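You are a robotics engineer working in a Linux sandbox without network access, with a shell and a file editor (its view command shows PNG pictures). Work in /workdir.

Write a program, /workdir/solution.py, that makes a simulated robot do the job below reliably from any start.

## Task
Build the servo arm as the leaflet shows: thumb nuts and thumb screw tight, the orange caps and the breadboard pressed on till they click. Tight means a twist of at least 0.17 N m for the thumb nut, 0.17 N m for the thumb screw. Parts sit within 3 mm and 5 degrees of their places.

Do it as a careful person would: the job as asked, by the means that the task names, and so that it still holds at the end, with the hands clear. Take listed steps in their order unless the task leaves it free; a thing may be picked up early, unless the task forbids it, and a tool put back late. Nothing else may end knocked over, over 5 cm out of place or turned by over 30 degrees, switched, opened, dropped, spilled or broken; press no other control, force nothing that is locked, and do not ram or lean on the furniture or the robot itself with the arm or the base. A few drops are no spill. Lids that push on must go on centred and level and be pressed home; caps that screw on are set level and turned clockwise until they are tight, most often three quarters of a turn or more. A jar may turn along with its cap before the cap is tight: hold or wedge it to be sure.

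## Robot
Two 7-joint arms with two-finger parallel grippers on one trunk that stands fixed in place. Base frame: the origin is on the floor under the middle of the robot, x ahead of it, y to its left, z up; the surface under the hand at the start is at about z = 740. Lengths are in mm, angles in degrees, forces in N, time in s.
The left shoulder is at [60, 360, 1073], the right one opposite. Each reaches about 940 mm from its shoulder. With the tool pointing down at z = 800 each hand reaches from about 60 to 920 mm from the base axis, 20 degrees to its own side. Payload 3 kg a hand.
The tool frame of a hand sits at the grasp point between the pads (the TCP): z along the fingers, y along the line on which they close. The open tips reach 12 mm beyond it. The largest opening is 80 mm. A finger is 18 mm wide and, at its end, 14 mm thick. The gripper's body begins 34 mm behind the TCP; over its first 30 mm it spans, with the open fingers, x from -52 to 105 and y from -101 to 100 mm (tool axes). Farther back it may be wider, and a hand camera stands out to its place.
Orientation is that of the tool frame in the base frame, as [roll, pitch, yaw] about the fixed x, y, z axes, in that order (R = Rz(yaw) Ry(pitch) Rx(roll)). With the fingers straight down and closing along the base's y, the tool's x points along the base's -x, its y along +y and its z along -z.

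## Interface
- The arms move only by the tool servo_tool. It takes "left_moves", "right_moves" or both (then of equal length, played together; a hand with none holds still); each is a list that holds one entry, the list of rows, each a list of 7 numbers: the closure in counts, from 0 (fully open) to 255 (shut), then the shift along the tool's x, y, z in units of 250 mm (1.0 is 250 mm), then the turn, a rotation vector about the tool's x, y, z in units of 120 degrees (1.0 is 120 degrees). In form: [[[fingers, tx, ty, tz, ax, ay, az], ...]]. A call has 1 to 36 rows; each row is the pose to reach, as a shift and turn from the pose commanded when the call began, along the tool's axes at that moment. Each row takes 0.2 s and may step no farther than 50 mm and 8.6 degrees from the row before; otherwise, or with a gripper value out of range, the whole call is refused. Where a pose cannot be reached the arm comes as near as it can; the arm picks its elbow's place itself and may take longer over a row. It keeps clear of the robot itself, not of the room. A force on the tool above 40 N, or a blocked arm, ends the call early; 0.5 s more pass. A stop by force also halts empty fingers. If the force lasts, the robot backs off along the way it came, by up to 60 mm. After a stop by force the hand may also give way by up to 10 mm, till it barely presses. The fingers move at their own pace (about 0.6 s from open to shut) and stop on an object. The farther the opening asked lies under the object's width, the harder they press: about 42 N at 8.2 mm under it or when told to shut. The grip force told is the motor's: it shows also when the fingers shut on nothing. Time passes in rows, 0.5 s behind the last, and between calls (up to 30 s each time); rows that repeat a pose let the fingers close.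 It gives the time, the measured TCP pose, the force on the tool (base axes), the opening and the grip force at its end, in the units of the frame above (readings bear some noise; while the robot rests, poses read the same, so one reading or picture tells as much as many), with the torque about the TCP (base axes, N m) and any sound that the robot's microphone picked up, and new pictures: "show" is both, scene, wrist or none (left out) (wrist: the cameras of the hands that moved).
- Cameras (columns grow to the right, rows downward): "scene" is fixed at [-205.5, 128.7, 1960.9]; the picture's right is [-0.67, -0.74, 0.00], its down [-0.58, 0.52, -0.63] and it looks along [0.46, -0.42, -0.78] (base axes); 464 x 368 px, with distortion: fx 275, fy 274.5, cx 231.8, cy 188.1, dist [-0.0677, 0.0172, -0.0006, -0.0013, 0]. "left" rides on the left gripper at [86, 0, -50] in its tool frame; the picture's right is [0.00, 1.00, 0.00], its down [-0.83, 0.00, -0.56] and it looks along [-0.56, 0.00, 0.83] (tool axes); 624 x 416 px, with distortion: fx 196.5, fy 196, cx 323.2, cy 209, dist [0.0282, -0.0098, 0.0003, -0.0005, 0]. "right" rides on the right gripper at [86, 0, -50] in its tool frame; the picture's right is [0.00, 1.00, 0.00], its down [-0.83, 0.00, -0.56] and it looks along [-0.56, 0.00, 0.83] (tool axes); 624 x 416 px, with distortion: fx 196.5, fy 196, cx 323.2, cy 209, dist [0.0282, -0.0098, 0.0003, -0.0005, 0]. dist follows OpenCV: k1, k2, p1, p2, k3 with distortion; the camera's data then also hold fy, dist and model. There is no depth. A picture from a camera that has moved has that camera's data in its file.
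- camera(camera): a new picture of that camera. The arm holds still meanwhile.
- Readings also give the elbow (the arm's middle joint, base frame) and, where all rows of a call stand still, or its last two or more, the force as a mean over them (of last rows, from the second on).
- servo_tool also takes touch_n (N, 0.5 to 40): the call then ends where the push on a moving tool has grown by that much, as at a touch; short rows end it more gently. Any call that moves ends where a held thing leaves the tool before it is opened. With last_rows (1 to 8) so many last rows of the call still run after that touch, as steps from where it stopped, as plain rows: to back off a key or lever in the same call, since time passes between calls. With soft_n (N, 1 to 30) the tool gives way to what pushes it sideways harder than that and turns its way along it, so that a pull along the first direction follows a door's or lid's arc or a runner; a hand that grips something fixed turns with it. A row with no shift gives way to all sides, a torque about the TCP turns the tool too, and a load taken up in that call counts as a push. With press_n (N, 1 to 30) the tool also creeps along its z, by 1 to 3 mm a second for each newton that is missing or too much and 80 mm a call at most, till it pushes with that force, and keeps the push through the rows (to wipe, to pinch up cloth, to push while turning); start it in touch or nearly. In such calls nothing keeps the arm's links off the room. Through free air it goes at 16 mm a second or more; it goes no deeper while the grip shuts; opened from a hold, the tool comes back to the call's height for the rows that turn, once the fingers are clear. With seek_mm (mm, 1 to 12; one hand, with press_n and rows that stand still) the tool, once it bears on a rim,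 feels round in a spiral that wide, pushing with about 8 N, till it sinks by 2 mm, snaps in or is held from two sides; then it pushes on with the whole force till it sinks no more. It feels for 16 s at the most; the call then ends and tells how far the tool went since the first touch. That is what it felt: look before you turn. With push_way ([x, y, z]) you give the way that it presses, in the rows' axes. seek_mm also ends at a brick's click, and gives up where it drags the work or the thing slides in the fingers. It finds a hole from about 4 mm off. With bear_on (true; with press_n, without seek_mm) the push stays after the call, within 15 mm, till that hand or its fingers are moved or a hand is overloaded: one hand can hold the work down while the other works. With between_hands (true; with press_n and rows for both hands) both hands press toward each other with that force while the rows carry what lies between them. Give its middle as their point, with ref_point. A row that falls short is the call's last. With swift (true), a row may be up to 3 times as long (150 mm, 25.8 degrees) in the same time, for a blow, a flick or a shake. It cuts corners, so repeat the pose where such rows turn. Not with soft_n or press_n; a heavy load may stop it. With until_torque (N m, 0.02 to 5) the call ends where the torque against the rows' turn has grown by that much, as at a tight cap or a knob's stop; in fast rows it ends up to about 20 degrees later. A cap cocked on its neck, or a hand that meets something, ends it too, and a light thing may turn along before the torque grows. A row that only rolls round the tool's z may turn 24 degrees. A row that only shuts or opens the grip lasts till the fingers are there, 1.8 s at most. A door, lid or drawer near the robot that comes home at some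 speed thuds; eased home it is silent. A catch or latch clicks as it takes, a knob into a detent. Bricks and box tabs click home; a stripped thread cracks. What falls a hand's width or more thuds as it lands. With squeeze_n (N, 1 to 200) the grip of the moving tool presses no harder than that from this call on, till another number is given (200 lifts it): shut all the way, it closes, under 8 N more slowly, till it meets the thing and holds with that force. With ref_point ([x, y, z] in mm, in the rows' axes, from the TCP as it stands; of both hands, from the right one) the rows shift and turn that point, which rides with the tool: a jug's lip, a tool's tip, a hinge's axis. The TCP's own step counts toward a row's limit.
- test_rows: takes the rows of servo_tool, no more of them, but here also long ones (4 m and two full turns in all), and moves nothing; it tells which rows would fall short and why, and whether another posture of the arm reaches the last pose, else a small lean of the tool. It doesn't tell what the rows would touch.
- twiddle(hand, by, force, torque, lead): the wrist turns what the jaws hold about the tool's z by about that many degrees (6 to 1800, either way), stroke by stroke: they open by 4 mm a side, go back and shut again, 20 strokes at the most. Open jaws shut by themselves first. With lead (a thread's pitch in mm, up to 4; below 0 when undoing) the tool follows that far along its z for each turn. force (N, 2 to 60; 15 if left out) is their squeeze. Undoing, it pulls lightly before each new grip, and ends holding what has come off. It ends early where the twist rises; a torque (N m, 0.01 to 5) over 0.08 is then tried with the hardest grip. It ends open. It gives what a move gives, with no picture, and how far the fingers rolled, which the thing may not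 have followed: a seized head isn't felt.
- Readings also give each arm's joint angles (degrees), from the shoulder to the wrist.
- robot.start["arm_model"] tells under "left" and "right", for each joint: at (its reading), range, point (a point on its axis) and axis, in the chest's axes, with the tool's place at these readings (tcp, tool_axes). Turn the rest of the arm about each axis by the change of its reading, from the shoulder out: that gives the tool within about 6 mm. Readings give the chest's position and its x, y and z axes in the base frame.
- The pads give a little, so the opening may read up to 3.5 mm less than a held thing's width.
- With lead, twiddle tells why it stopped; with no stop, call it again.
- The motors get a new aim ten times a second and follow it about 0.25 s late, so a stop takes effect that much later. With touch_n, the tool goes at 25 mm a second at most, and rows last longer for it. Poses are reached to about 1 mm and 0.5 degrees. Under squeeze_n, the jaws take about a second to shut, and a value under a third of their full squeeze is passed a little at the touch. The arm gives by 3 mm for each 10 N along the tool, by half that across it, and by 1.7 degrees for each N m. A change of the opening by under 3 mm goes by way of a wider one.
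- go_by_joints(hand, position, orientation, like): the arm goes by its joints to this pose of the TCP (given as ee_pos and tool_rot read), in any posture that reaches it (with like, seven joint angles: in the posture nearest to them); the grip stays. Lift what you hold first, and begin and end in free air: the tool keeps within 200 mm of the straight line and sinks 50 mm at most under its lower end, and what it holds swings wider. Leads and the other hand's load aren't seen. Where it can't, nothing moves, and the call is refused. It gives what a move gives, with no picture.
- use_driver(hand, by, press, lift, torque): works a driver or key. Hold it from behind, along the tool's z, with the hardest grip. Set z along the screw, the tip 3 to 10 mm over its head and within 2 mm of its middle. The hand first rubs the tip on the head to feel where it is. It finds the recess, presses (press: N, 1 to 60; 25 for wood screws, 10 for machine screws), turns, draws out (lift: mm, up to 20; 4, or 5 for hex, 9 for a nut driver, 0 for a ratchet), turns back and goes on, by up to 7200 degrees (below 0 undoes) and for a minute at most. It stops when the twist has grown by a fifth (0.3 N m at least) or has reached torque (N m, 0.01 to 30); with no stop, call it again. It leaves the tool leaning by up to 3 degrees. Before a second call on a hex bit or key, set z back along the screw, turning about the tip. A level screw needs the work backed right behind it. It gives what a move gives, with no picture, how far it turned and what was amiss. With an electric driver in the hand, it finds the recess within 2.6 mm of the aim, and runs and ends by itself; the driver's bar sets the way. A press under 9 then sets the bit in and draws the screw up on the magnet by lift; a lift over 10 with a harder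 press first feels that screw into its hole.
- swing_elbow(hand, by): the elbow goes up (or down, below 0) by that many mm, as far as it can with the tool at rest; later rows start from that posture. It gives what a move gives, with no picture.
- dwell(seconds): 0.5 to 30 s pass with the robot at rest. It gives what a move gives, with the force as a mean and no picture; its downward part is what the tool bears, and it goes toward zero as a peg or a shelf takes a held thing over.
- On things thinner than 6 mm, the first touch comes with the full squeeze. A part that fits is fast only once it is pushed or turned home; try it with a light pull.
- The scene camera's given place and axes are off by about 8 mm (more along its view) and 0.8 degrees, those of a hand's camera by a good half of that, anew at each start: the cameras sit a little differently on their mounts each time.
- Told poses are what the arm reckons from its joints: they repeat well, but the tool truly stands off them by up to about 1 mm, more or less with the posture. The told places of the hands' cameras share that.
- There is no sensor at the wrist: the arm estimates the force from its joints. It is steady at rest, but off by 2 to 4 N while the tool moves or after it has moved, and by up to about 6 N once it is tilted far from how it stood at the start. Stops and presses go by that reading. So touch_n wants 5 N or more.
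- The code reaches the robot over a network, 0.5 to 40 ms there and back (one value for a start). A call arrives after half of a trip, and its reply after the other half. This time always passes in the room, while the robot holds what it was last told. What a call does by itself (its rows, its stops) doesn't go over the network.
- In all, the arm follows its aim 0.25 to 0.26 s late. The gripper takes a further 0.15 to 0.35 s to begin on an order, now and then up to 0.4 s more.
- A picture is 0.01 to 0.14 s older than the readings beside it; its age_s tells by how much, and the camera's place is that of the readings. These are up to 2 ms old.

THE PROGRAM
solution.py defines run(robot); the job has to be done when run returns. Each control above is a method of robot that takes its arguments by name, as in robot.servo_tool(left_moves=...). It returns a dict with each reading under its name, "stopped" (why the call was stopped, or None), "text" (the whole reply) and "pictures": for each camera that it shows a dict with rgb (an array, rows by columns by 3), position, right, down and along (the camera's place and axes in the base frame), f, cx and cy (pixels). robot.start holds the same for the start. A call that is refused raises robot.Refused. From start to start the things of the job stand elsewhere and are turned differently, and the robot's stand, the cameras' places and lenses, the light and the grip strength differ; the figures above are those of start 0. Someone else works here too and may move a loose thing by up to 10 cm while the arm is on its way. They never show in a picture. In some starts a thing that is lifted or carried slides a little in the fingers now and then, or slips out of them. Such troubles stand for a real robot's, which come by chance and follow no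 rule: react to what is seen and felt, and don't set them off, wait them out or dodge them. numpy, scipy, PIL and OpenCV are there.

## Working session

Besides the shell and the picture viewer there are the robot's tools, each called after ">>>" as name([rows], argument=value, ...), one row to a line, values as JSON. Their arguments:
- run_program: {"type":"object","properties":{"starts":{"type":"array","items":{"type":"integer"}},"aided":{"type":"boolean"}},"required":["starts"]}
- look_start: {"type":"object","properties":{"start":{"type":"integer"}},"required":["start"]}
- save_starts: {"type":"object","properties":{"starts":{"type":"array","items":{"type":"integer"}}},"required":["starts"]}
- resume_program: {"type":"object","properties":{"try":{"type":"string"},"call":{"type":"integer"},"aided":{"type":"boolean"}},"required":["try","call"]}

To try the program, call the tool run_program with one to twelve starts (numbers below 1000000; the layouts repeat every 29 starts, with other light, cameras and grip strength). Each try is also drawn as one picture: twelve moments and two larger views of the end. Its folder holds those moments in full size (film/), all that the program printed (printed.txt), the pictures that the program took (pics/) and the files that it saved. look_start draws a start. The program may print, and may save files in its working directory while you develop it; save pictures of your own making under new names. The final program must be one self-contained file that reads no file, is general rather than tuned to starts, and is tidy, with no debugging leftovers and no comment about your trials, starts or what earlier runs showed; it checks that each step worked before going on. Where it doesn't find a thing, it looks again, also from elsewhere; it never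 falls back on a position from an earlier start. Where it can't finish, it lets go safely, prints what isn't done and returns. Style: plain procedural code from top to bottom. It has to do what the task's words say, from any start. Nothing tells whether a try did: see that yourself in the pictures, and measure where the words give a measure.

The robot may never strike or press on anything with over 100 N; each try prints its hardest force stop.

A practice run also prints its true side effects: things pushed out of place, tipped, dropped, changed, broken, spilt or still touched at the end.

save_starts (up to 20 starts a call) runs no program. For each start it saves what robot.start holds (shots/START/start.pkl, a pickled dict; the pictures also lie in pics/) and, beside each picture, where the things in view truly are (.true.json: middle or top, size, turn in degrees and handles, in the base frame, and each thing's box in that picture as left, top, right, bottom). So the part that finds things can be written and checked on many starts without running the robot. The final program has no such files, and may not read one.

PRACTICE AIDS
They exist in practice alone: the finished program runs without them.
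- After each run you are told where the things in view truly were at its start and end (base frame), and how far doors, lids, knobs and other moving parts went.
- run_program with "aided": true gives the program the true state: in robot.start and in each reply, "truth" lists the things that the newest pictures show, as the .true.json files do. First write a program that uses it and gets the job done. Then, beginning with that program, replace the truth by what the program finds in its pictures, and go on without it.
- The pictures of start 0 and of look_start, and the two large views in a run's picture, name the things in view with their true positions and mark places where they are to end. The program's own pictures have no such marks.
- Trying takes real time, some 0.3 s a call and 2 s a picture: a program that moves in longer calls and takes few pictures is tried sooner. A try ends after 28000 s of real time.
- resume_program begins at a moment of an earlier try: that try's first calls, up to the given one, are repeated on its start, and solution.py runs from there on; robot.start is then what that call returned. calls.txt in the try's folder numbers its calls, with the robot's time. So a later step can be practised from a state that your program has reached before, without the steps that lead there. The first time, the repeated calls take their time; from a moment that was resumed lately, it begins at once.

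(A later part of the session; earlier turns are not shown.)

View /workdir/view/m.png

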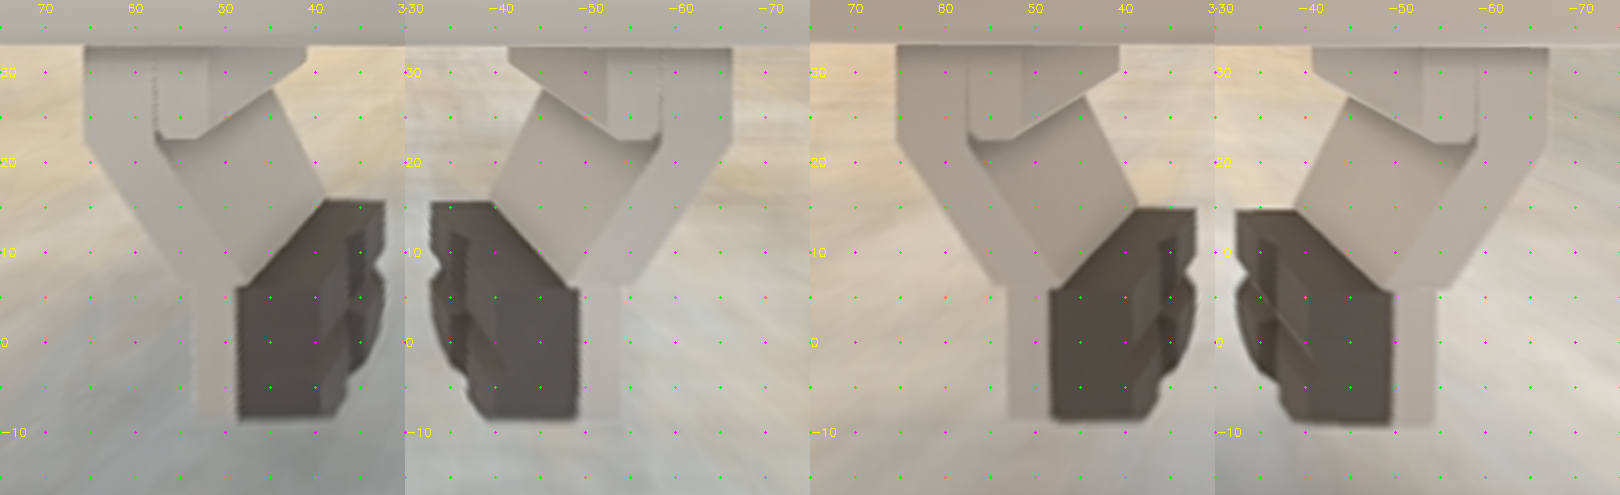

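```bash
cd /workdir; ls -la . dev runs view | head -120; cat dev/geo.py dev/mv.py
```

```text
.:
total 36
drwxr-xr-x  8 agent agent 4096 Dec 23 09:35 .
drwxr-xr-x 22 root  root  4096 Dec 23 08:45 ..
drwxr-xr-x  3 agent agent 4096 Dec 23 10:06 dev
drwxr-xr-x  2 agent agent 4096 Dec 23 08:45 pics
drwxr-xr-x  8 agent agent 4096 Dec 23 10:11 runs
drwxr-xr-x 33 agent agent 4096 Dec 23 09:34 shots
-rw-r--r--  1 agent agent  974 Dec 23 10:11 solution.py
drwxr-xr-x  3 agent agent 4096 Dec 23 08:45 start0
drwxr-xr-x  2 agent agent 4096 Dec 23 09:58 view

dev:
total 68000
drwxr-xr-x 3 agent agent     4096 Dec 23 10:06 .
drwxr-xr-x 8 agent agent     4096 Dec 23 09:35 ..
drwxr-xr-x 2 agent agent     4096 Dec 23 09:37 __pycache__
-rw-r--r-- 1 agent agent     2774 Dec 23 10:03 ba.py
-rw-r--r-- 1 agent agent     1285 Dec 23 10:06 g6.py
-rw-r--r-- 1 agent agent     1845 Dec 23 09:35 geo.py
-rw-r--r-- 1 agent agent 69580692 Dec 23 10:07 gfit.pkl
-rw-r--r-- 1 agent agent     7102 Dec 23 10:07 gfit.py
-rw-r--r-- 1 agent agent     4621 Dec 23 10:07 gmodels.py
-rw-r--r-- 1 agent agent     1406 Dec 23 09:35 mv.py
-rw-r--r-- 1 agent agent     1441 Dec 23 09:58 v6.py

runs:
total 32
drwxr-xr-x 8 agent agent 4096 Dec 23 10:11 .
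drwxr-xr-x 8 agent agent 4096 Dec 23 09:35 ..
drwxr-xr-x 3 agent agent 4096 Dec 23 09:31 002_start1
drwxr-xr-x 4 agent agent 4096 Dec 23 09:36 004_start0
drwxr-xr-x 4 agent agent 4096 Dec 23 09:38 005_start0
drwxr-xr-x 4 agent agent 4096 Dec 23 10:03 006_start0
drwxr-xr-x 4 agent agent 4096 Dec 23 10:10 007_start0
drwxr-xr-x 4 agent agent 4096 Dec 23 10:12 008_start0

view:
total 20404
drwxr-xr-x 2 agent agent    4096 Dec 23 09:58 .
drwxr-xr-x 8 agent agent    4096 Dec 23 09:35 ..
-rw-r--r-- 1 agent agent 1647481 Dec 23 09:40 leaf0.png
-rw-r--r-- 1 agent agent 1752356 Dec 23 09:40 leaf1.png
-rw-r--r-- 1 agent agent 1578401 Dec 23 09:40 leaf2.png
-rw-r--r-- 1 agent agent 1507424 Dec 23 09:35 left.png
-rw-r--r-- 1 agent agent  506365 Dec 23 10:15 m.png
-rw-r--r-- 1 agent agent 1518271 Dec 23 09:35 right.png
-rw-r--r-- 1 agent agent 2065065 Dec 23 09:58 s0.png
-rw-r--r-- 1 agent agent 2551875 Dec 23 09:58 s1.png
-rw-r--r-- 1 agent agent 1925227 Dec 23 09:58 s2.png
-rw-r--r-- 1 agent agent 2139492 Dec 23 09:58 s3.png
-rw-r--r-- 1 agent agent 2669427 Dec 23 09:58 s4.png
-rw-r--r-- 1 agent agent  992016 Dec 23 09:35 scene.png
import numpy as np, cv2, pickle, json
def K(p): return np.array([[p['f'],0,p['cx']],[0,p.get('fy',p['f']),p['cy']],[0,0,1.]])
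def Rc(p): return np.array([p['right'],p['down'],p['along']],float)
def ray(p,uv):
    uv=np.asarray(uv,float).reshape(-1,1,2)
    n=cv2.undistortPoints(uv,K(p),np.asarray(p['dist'],float)).reshape(-1,2)
    d=np.c_[n,np.ones(len(n))]@Rc(p)
    return d/np.linalg.norm(d,axis=1,keepdims=True)
def proj(p,X):
    X=np.asarray(X,float); sh=X.shape[:-1]
    c=(X.reshape(-1,3)-np.asarray(p['position']))@Rc(p).T
    x=c[:,0]/c[:,2]; y=c[:,1]/c[:,2]; r2=x*x+y*y
    k1,k2,p1,p2,k3=p['dist']
    s=1+k1*r2+k2*r2*r2+k3*r2**3
    u=p['f']*(x*s+2*p1*x*y+p2*(r2+2*x*x))+p['cx']
    v=p['fy']*(y*s+p1*(r2+2*y*y)+2*p2*x*y)+p['cy']
    bad=(c[:,2]<1)|(r2>4.5)
    u[bad]=-1e4; v[bad]=-1e4
    return np.c_[u,v].reshape(sh+(2,))
def onz(p,uv,z):
    d=ray(p,uv); o=np.asarray(p['position'])
    return o+d*((z-o[2])/d[:,2:3])
def tri(obs):
    A=np.zeros((3,3));b=np.zeros(3)
    for p,uv in obs:
        d=ray(p,uv)[0]; M=np.eye(3)-np.outer(d,d); A+=M; b+=M@np.asarray(p['position'])
    return np.linalg.solve(A,b)
def plane_view(p,o,eu,ev,w,h,s):
    """o: top-left point, eu/ev unit axes, w,h in mm, s px/mm"""
    u,v=np.meshgrid(np.arange(int(w*s))/s,np.arange(int(h*s))/s)
    X=np.asarray(o,float)+u[...,None]*np.asarray(eu)+v[...,None]*np.asarray(ev)
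    m=proj(p,X).astype(np.float32)
    return cv2.remap(p['rgb'],m[...,0],m[...,1],cv2.INTER_CUBIC)
def top(p,x,y,z,r,s,ry=None):
    ry=ry or r
    return plane_view(p,[x+r,y+ry,z],[0,-1,0],[-1,0,0],2*ry,2*r,s)
def save(n,im): cv2.imwrite(n,im[:,:,::-1] if im.ndim==3 else im)
def loadpic(fn):
    p=json.load(open(fn[:-4]+'.json')); p['rgb']=cv2.imread(fn)[:,:,::-1].copy()
    for k in ('position','right','down','along','dist'): p[k]=np.array(p[k],float)
    return p
import numpy as np, pickle
from scipy.spatial.transform import Rotation as Rot
def rot(rpy): return Rot.from_euler('xyz',rpy,degrees=True).as_matrix()
def down(yaw=0,pitch=0,roll=0):
    return Rot.from_euler('z',yaw,degrees=True).as_matrix()@Rot.from_euler('y',-pitch,degrees=True).as_matrix()@Rot.from_euler('x',roll,degrees=True).as_matrix()@np.diag([-1.,1,-1])
class Bot:
    def __init__(s,robot):
        s.r=robot; s.last=robot.start; s.grip={'left':0,'right':0}; s.shots=[]
    def pose(s,h): return np.array(s.last[h+'_ee_pos']),rot(s.last[h+'_tool_rot'])
    def move(s,h,p,R=None,grip=None,step=45,hold=0,**kw):
        if grip is not None: s.grip[h]=grip
        p0,R0=s.pose(h)
        if R is None: R=R0
        d=R0.T@(np.array(p,float)-p0); w=Rot.from_matrix(R0.T@R).as_rotvec(degrees=True)
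        n=int(max(1,np.ceil(np.linalg.norm(d)/step),np.ceil(np.linalg.norm(w)/8)))
        n=min(n,36-hold)
        rows=[[s.grip[h],*(d*k/n/250),*(w*k/n/120)] for k in list(range(1,n+1))+[n]*hold]
        s.last=s.r.servo_tool(**{h+'_moves':[[list(map(float,r)) for r in rows]]},**kw)
        return s.last
    def shot(s,c,tag=''):
        r=s.r.camera(camera=c); p=r['pictures'][c]; p=dict(p); p['tag']=tag; p['cam']=c; p['truth']=r.get('truth')
        if c!='scene': p['tcp'],p['R']=s.pose(c)
        s.shots.append(p); return p
    def dump(s,n='shots.pkl'): pickle.dump(s.shots,open(n,'wb'))
```

```bash
cd /workdir; cat dev/gfit.py dev/gmodels.py dev/g6.py; cat solution.py
```

```text
import sys; sys.path.insert(0,'/workdir/dev')
from g6 import *
import scipy.sparse as sp, scipy.sparse.linalg as spl
from scipy.ndimage import map_coordinates
def ring(r,x=0,y=0,n=36):
    a=np.arange(n)*2*np.pi/n; return np.c_[x+r*np.cos(a),y+r*np.sin(a)]
def oblong(l,w,x=0,y=0,r=0,r2=None):
    r2=r if r2 is None else r2; out=[]
    for k,(sx,sy,q) in enumerate(((1,1,r2),(-1,1,r),(-1,-1,r),(1,-1,r2))):
        a=np.radians(90*k+(np.linspace(0,90,7) if q else np.array([45.])))
        out.append(np.c_[x+sx*(l/2-q)+q*np.cos(a),y+sy*(w/2-q)+q*np.sin(a)])
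    return np.vstack(out)
def gear(n,r0,r1,w0,w1,ph,x=0,y=0,ks=None):
    out=[]
    for k in (ks if ks is not None else range(n)):
        for r,w in ((r0,-w0),(r1,-w1),(r1,w1),(r0,w0)):
            a=np.radians(ph+k*360/n)+w/2/r; out.append((x+r*np.cos(a),y+r*np.sin(a)))
    return np.array(out)
def solid(o,z0,z1,holes=(),use='tbv'): return dict(o=np.array(o,float),z0=z0,z1=z1,holes=holes,use=use)
def along(o,step=1.3):
    d=np.roll(o,-1,0)-o; L=np.linalg.norm(d,axis=1); n=np.maximum(1,np.round(L/step+0.013)).astype(int)
    i=np.repeat(np.arange(len(o)),n); f=np.concatenate([(np.arange(k)+.5)/k for k in n])
    return o[i]+d[i]*f[:,None],d[i]/L[i,None]
def edges(model):
    rows=[]
    for k,s in enumerate(model):
        def add(p,z,t,kind,n1=None,n2=None):
            n=len(p); nn=np.c_[t[:,1],-t[:,0]]
            rows.append(np.c_[p,np.zeros(n)+z,t if t.shape[1]==3 else np.c_[t,np.zeros(n)],np.full(n,kind),np.full(n,k),nn if n1 is None else n1,nn if n2 is None else n2])
        p,t=along(s['o'])
        if 't' in s['use']: add(p,s['z1'],t,0)
        if 'b' in s['use']: add(p,s['z0'],t,1)
        for h in s['holes']:
            p,t=along(h); add(p,s['z1'],-t,0)
        if 'v' in s['use']:
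            o=s['o']; d=np.roll(o,-1,0)-o; d/=np.linalg.norm(d,axis=1,keepdims=True); n2=np.c_[d[:,1],-d[:,0]]; n1=np.roll(n2,1,0)
            m=max(1,int(round((s['z1']-s['z0'])/1.8+0.013)))
            for f in (np.arange(m)+.5)/m: add(o,s['z0']+f*(s['z1']-s['z0']),np.tile([0,0,1.],(len(o),1)),2,n1,n2)
    return np.vstack(rows)
def blocked(s,P,eye):
    h=cv2.convexHull(s['o'].astype(np.float32))[:,0].astype(float); d=np.roll(h,-1,0)-h; n=np.c_[d[:,1],-d[:,0]]; n/=np.linalg.norm(n,axis=1,keepdims=True)+1e-9
    N=np.vstack([np.c_[n,np.zeros(len(n))],[0,0,1],[0,0,-1]]); c=np.r_[(n*h).sum(1),s['z1'],-s['z0']]-0.1
    a=P@N.T-c; b=(eye-P)@N.T; t=-a/np.where(abs(b)<1e-9,1e-9,b)
    return np.where(b<0,t,0).max(1).clip(0)<np.where(b>=0,t,1).min(1).clip(None,1)
def visible(model,E,eye):
    v=eye[:2]-E[:,:2]; f1=(v*E[:,8:10]).sum(1)>0; f2=(v*E[:,10:12]).sum(1)>0
    ok=(E[:,6]==0)|((E[:,6]==1)&f1)|((E[:,6]==2)&(f1!=f2))
    for k,s in enumerate(model):
        i=np.flatnonzero(ok&(E[:,7]!=k))
        if len(i): ok[i[blocked(s,E[i,:3],eye)]]=False
    return ok
class P(dict):
    def __init__(s): s.sig={}; s.v0={}; s.used=set()
    def __call__(s,n,v,sig=1.5):
        n=s.pre+'.'+n
        if n not in s: s[n]=v; s.sig[n]=sig; s.v0[n]=v
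        s.used.add(n); return s[n]
exec(open('/workdir/dev/gmodels.py').read())
g=P()
def build(n):
    kind,x,y,z,yaw=INST[n]; g.pre=kind; m=MOD[kind](g); g.pre='@'+n
    T=np.eye(4); T[:3,:3]=Rot.from_euler('z',g('yaw',yaw,0.3 if kind not in ROUND else 1e-3),degrees=True).as_matrix(); T[:3,3]=g('x',x,2),g('y',y,2),g('z',z,0.02 if z==749 else .5)
    return m,T
def wpts(n):
    m,T=build(n); E=edges(m); return E[:,:3]@T[:3,:3].T+T[:3,3]
def search(im,uv,nr,w):
    o=np.arange(-w-1,w+1.01,0.5); t=np.c_[-nr[:,1],nr[:,0]]
    pr=0
    for a in (-0.7,0.7):
        q=(uv[:,None]+o[None,:,None]*nr[:,None]+a*t[:,None]).astype(np.float32)
        pr=pr+cv2.remap(im,q[...,0],q[...,1],cv2.INTER_CUBIC)/2
    gr=np.linalg.norm(pr[:,2:]-pr[:,:-2],axis=2); o=o[1:-1]
    pk=(gr[:,1:-1]>=gr[:,2:])&(gr[:,1:-1]>gr[:,:-2]); sc=pk*np.sqrt(gr[:,1:-1])*np.exp(-.5*(o[1:-1]/(w*.6))**2)
    k=sc.argmax(1)+1; i=np.arange(len(uv)); a,b,c=gr[i,k-1],gr[i,k],gr[i,k+1]
    return o[k]+0.25*(a-c)/np.minimum(a-2*b+c,-1e-6),b*(sc.max(1)>0)
if __name__=='__main__':
    IM=[cv2.GaussianBlur(p['rgb'].astype(np.float32),(0,0),0.6) for p in S]
    for n in INST: build(n)
    names=list(g); ix={n:i for i,n in enumerate(names)}; NG=len(names)
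    he={'left':np.zeros(6),'right':np.zeros(6)}; C=np.zeros((len(S),6))
    def camq(i):
        return corrected(corrected(S[i],he[S[i]['cam']]),C[i])
    for it,w in enumerate([5,5,4,4,3,3,2.5,2.5,2,2,1.5,1.5,1.5]):
        rows=[];cols=[];vals=[];r=[];n0=0;dbg={}
        for n in INST:
            g.used=set(); m,T=build(n); used=sorted(g.used); E=edges(m); W=wpts(n); Tn=E[:,3:6]@T[:3,:3].T; D=[]
            for u in used:
                g[u]+=1e-6; D.append((wpts(n)-W)/1e-6); g[u]-=1e-6
            D=np.array(D)
            for i in range(len(S)):
                q=camq(i)
                if np.linalg.norm(q['position']-T[:3,3])>(300 if n=='base' else 190): continue
                uv=proj(q,W); ok=(uv[:,0]>8)&(uv[:,0]<616)&(uv[:,1]>8)&(uv[:,1]<400)&(np.linalg.norm(W-q['position'],axis=1)<200)
                ok[ok]=MASK[uv[ok,1].astype(int),uv[ok,0].astype(int)]>0
                if ok.sum()<10: continue
                ok&=visible(m,E,T[:3,:3].T@(q['position']-T[:3,3])); k=np.flatnonzero(ok)
                if len(k)<10: continue
                uv=uv[k]; t=proj(q,W[k]+Tn[k]*.01)-uv; tl=np.linalg.norm(t,axis=1); t/=tl[:,None]; nr=np.c_[t[:,1],-t[:,0]]
                d,st=search(IM[i],uv,nr,w)
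                wt=np.sqrt(np.clip((st-3)/15,0,1)/(1+(d/(w*.25))**2)*np.clip(tl*100/1.5,0,1))/1.0
                dbg.setdefault(i,[]).append((uv,nr,d,wt))
                G=np.stack([((proj(q,W[k]+e*.01)-uv)*nr).sum(1)/.01 for e in np.eye(3)],1)
                Jg=np.einsum('pnk,nk->np',D[:,k],G); Gc=G@Rc(q).T; Xc=(W[k]-q['position'])@Rc(q).T
                Jc=np.c_[-Gc,np.radians(1)*np.cross(Gc,Xc)]
                J=np.c_[Jg,Jc,Jc]*wt[:,None]
                cc=np.r_[[ix[u] for u in used],NG+6*(q['cam']=='right')+np.arange(6),NG+12+6*i+np.arange(6)]
                rows.append(np.repeat(n0+np.arange(len(k)),len(cc))); cols.append(np.tile(cc,len(k))); vals.append(J.ravel()); r.append(d*wt); n0+=len(k)
        NP=NG+12+6*len(S); J=sp.csr_matrix((np.concatenate(vals),(np.concatenate(rows),np.concatenate(cols))),shape=(n0,NP)); r=np.concatenate(r)
        sig=np.r_[[g.sig[n] if (it>1 or n[0]=='@') else 0.05 for n in names],np.tile([3,3,3,.5,.5,.5],2),np.tile([.8,.8,.5,.04,.04,.04],len(S))]
        cur=np.r_[[g[n]-g.v0[n] for n in names],he['left'],he['right'],C.ravel()]
        A=(J.T@J).toarray()/4+np.diag(sig**-2.); x=np.linalg.solve(A,J.T@r/4-cur/sig**2)
        for n in names: g[n]+=x[ix[n]]
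        he['left']+=x[NG:NG+6]; he['right']+=x[NG+6:NG+12]; C+=x[NG+12:].reshape(-1,6)
        print(it,n0,np.sqrt((r**2).mean()),he,C.std(0),flush=True)
    pre=None
    for n in names:
        a,b=n.split('.')
        if a!=pre: print('\n'+a+':',end=' '); pre=a
        print(f'{b}={g[n]:.2f}',end=' ')
    Q=[camq(i) for i in range(len(S))]
    pickle.dump((Q,dbg,dict(g),he,C),open('/workdir/dev/gfit.pkl','wb'))
def m_base(g):
    t=g('t',8.5,3); o=oblong(g('l',330,.3),g('w',104,.3),0,0,g('r1',6,2),g('r2',40,5))
    m=[solid(o,0,t,use='tb')]
    for n,u,r,h in (('peg',-125,5,58),('s1',-62,3,53),('s2',22,3,53),('pin',112,4,25)):
        u=g(n+'u',u,2); h=g(n+'h',h,2); rr=g(n+'r',r,.5)
        m+=[solid(ring(rr,u),t if n[0]=='p' else h-12,h-1,use='v'),solid(ring(g(n+'rt',r-1,.5),u),h-1,h,use='t')]
    return m
def m_cw(g): return [solid(ring(g('r',28,.3)),1,g('h1',19),use='tv'),solid(ring(26),19,g('h',20,.3),[ring(g('hole',6))],use='')]
def m_sleeve(g): return [solid(ring(g('r',7.8)),0,g('h',24,.3),[ring(g('hole',3.4))],use='tv')]
def m_post(g): return [solid(ring(g('r',8)),0,g('h',52),use='tv')]
def m_plate(g,t):
    u=g('hu',42,.02); r=g('hr',3.4)
    return [solid(oblong(g('l',108,.3),g('w',36,.3),r=g('r',5)),0,g('t',t,.3),[ring(r,u),ring(r,-u),oblong(g('wl',41),g('ww',21),g('wu',0))],use='t')]
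def m_pan(g):
    h=g('h',35.5); u=g('su',10); w=g('w',20); s=g('s',8); e=g('e',28.3); hu=g('hu',24); hv=g('hv',5); hr=g('hr',2)
    return [solid(oblong(g('l',40),w),0,h),solid(oblong(g('el',54,.3),g('ew',19)),e-2.5,e,[ring(hr,a*hu,b*hv) for a in(-1,1) for b in(-1,1)],use='t'),solid(oblong(s,s,u),h+1,g('sh',44,.3),[ring(g('shr',2),u)],use='tv')]
def m_nut(g): return [solid(ring(g('r',12.1)),4,g('h',14,.3),[ring(g('hole',2.8))],use='tv')]
def m_screw(g): return [solid(ring(g('r',12.5)),20,g('h',31,3),use='tv')]
def m_cap(g): return [solid(ring(g('r',7)),0,g('h',10.3,3),use='tv')]
def m_horn(g):
    h=g('h',12); u=g('pu',8); r=g('pr',1.8)
    return [solid(ring(g('r',16)),g('h0',6),h,[ring(g('hole',2.6))])]+[solid(ring(r,a*u,b*u,16),h,g('ph',16.5),use='tv') for a in(-1,1) for b in(-1,1)]
def m_boom(g):
    t=g('t',4); c=g('cu',-68); u=g('pu',8); r=g('pr',2.4); pu=g('pinu',52); pv=g('pinv',12); ch=g('ch',11); ph=g('ph',30,.5)
    H=[ring(g('cr',2.6),c)]+[ring(r,c+a*u,b*u) for a in(-1,1) for b in(-1,1)]+[oblong(g('wl',24),g('ww',13),g('wu',30),g('wv',-6))]
    H+=[ring(g('sr',1.5),g('s0',-39,3)+k*g('sd',15),b*g('sv',14),12) for k in range(4) for b in(-1,1)]
    m=[solid(oblong(g('l',174,.3),g('w',44,.3),r=g('r',8),r2=3),0,t,H,use='t'),solid(oblong(g('bl',6),g('bw',42),g('bu',83)),t,g('bh',11))]
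    for b in(-1,1): m+=[solid(ring(g('colr',5),pu,b*pv),t,ch,use='t'),solid(ring(g('pinr',3),pu,b*pv),ch,ph-1,use='v'),solid(ring(g('pinrt',2),pu,b*pv),ph-1,ph,use='t')]
    return m
def m_cservo(g):
    h=g('h',22); u=g('su',5.5); e=g('e',18)
    return [solid(oblong(g('l',23),g('w',12.2)),0,h),solid(oblong(g('el',32,.3),g('ew',12)),e-2,e,use='t'),solid(gear(10,g('r0',4.6),g('r1',6.9),g('w0',1.8),g('w1',1.2),g('ph',0,10),u),h+1,g('gh',28.5),use='t'),solid(ring(g('scr',2),u),28.5,g('sch',29.5),use='t')]
def m_finger(g,s):
    u,v=g('hu',-34.4),g('hv',1.2*s); t=g('t',6)
    pts=[(-22,-8),(9.5,-10.5),(29.5,4),(45.5,7.5),(45.5,12),(27,12),(7,0.5),(-22,6.5)]
    o=np.array([(g(f'a{k}',a,1),s*g(f'b{k}',b,1)) for k,(a,b) in enumerate(pts)])[::s]
    tab=np.array([(g(f'c{k}',a,1),s*g(f'd{k}',b,1)) for k,(a,b) in enumerate([(-17,-5),(2,-8),(2,0.5),(-17,3.5)])])[::s]
    return [solid(gear(20,g('r0',10.8),g('r1',13),g('w0',2.1),g('w1',1.2),g('ph',-4.5,1),u,v),0,t,[ring(g('hole',3.3),u,v)],use='t'),solid(o,0,t,use='t'),solid(tab,t,g('h',14,.3),use='t')]
def m_cover(g):
    v=g('hv',12); r=g('hr',3.4)
    return [solid(oblong(g('l',24,.3),g('w',46,.3),r=g('r',5)),0,g('t',4,.3),[ring(r,0,v),ring(r,0,-v)],use='t')]
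def m_bread(g):
    h=g('h',17,3)
    return [solid(oblong(g('l',46),g('w',35)),g('h0',8,3),h),solid(oblong(g('cl',19),g('cw',7),g('cu',-8),g('cv',0)),h,g('ch',20,3),use='t'),solid(ring(g('kr',4),g('ku',15),g('kv',10.5)),h,g('kh',28),use='tv')]
MOD=dict(base=m_base,cw=m_cw,sleeve=m_sleeve,post=m_post,mount=lambda g:m_plate(g,5),clamp=lambda g:m_plate(g,8),pan=m_pan,nut=m_nut,screw=m_screw,cap=m_cap,horn=m_horn,boom=m_boom,cservo=m_cservo,fingR=lambda g:m_finger(g,1),fingL=lambda g:m_finger(g,-1),cover=m_cover,bread=m_bread)
ROUND={'cw','sleeve','post','nut','screw','cap'}
INST=dict(base=('base',790,-25,749,-90),cw1=('cw',762,201,749,0),cw2=('cw',848,205,749,0),sl1=('sleeve',620,197,749,0),sl2=('sleeve',688,250,749,0),post=('post',765,267,749,0),mount=('mount',690,60,757,-90),clamp=('clamp',690,-80,757,-90),pan=('pan',689,175,749,-98),nut1=('nut',618,90,749,0),nut2=('nut',622,146,749,0),horn=('horn',620,-183,749,-70),boom=('boom',620,-44,757,-90),cservo=('cservo',687,-185,749,-80),fingR=('fingR',767,-270,749,-90),fingL=('fingL',828,-270,749,-90),cover=('cover',695,-303,757,-90),bread=('bread',625,261,749,-82),screw=('screw',620,-244,749,0),cap=('cap',688,-242,749,0))
import sys; sys.path.insert(0,'/workdir/dev')
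from ba import *
SS=pickle.load(open('/workdir/runs/006_start0/shots.pkl','rb')); HE=pickle.load(open('/workdir/runs/006_start0/shots_he.pkl','rb'))
DZ={'left':16.5,'right':-2.5}
S=[]
for p in SS:
    q=corrected(p,HE[p['cam']]); q['position']=q['position']-p['R'][:,2]*DZ[p['cam']]; S.append(q)
by={p['tag']:p for p in S}
def grid(tag,x,y,z,rx,ry,s,gain=1.0,step=5):
    im=top(by[tag],x,y,z,rx,s,ry); im=np.clip(255*(im/255.*gain)**0.7,0,255).astype(np.uint8).copy()
    for u in range(-int(ry//step)*step,int(ry)+1,step):
        for v in range(-int(rx//step)*step,int(rx)+1,step):
            c=(int((u+ry)*s),int((rx-v)*s)); cv2.circle(im,c,1 if (u or v) else 3,(0,255,0) if (u%10 or v%10) else (255,0,255),-1)
        if u%10==0: cv2.putText(im,str(u),(int((u+ry)*s)-8,12),0,0.4,(255,255,0))
    for v in range(-int(rx//10)*10,int(rx)+1,10): cv2.putText(im,str(v),(0,int((rx-v)*s)+4),0,0.4,(255,255,0))
    return im
if __name__=='__main__':
    for h in ('left','right'):
        q=[p for p in S if p['cam']==h][0]; print(q['R'].T@(q['position']-q['tcp']))
    a=grid('fingR_top',767,-270,755,22,55,10); b=grid('fingL_top',828,-270,755,22,55,10); c=grid('boomR_top',620,-99,761,26,55,10,2)
    save('view/m.png',np.vstack([a,b,c]))
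import sys,os
sys.path.insert(0,'/workdir/dev')
from mv import *
np.set_printoptions(precision=2,suppress=True,linewidth=200)
def run(robot):
    b=Bot(robot)
    def rep(h,tag,r=None):
        r=r or b.last; print(tag,'t',r['time'],r[h+'_ee_pos'],r[h+'_tool_rot'],'F',r[h+'_ft_force'],'T',r[h+'_torque'],'w',r[h+'_gripper_width'],r[h+'_finger_force'],r['stopped'])
    def raw(h,rows,**kw):
        b.last=robot.servo_tool(**{h+'_moves':[[[b.grip[h],*(np.array(r[:3])/250.).tolist(),*(np.array(r[3:6])/120.).tolist()] for r in rows]]},**kw); return b.last
    b.move('right',[600,-400,950],down())
    h='left'
    b.move(h,[790,100,850],down(),grip=170); b.move(h,[790,100,785],down(),hold=2); rep(h,'at')
    b.move(h,[790,100,785],down(),grip=255,hold=8,squeeze_n=15); rep(h,'grip')
    for k in range(5):
        raw(h,[[0.7,0,0,0,0,0],[1.4,0,0,0,0,0]]+[[2,0,0,0,0,0]]*4); rep(h,'pull')
    b.grip[h]=170; raw(h,[[0]*6]*5)
    b.move(h,[790,100,850],down()); b.shot(h)
```

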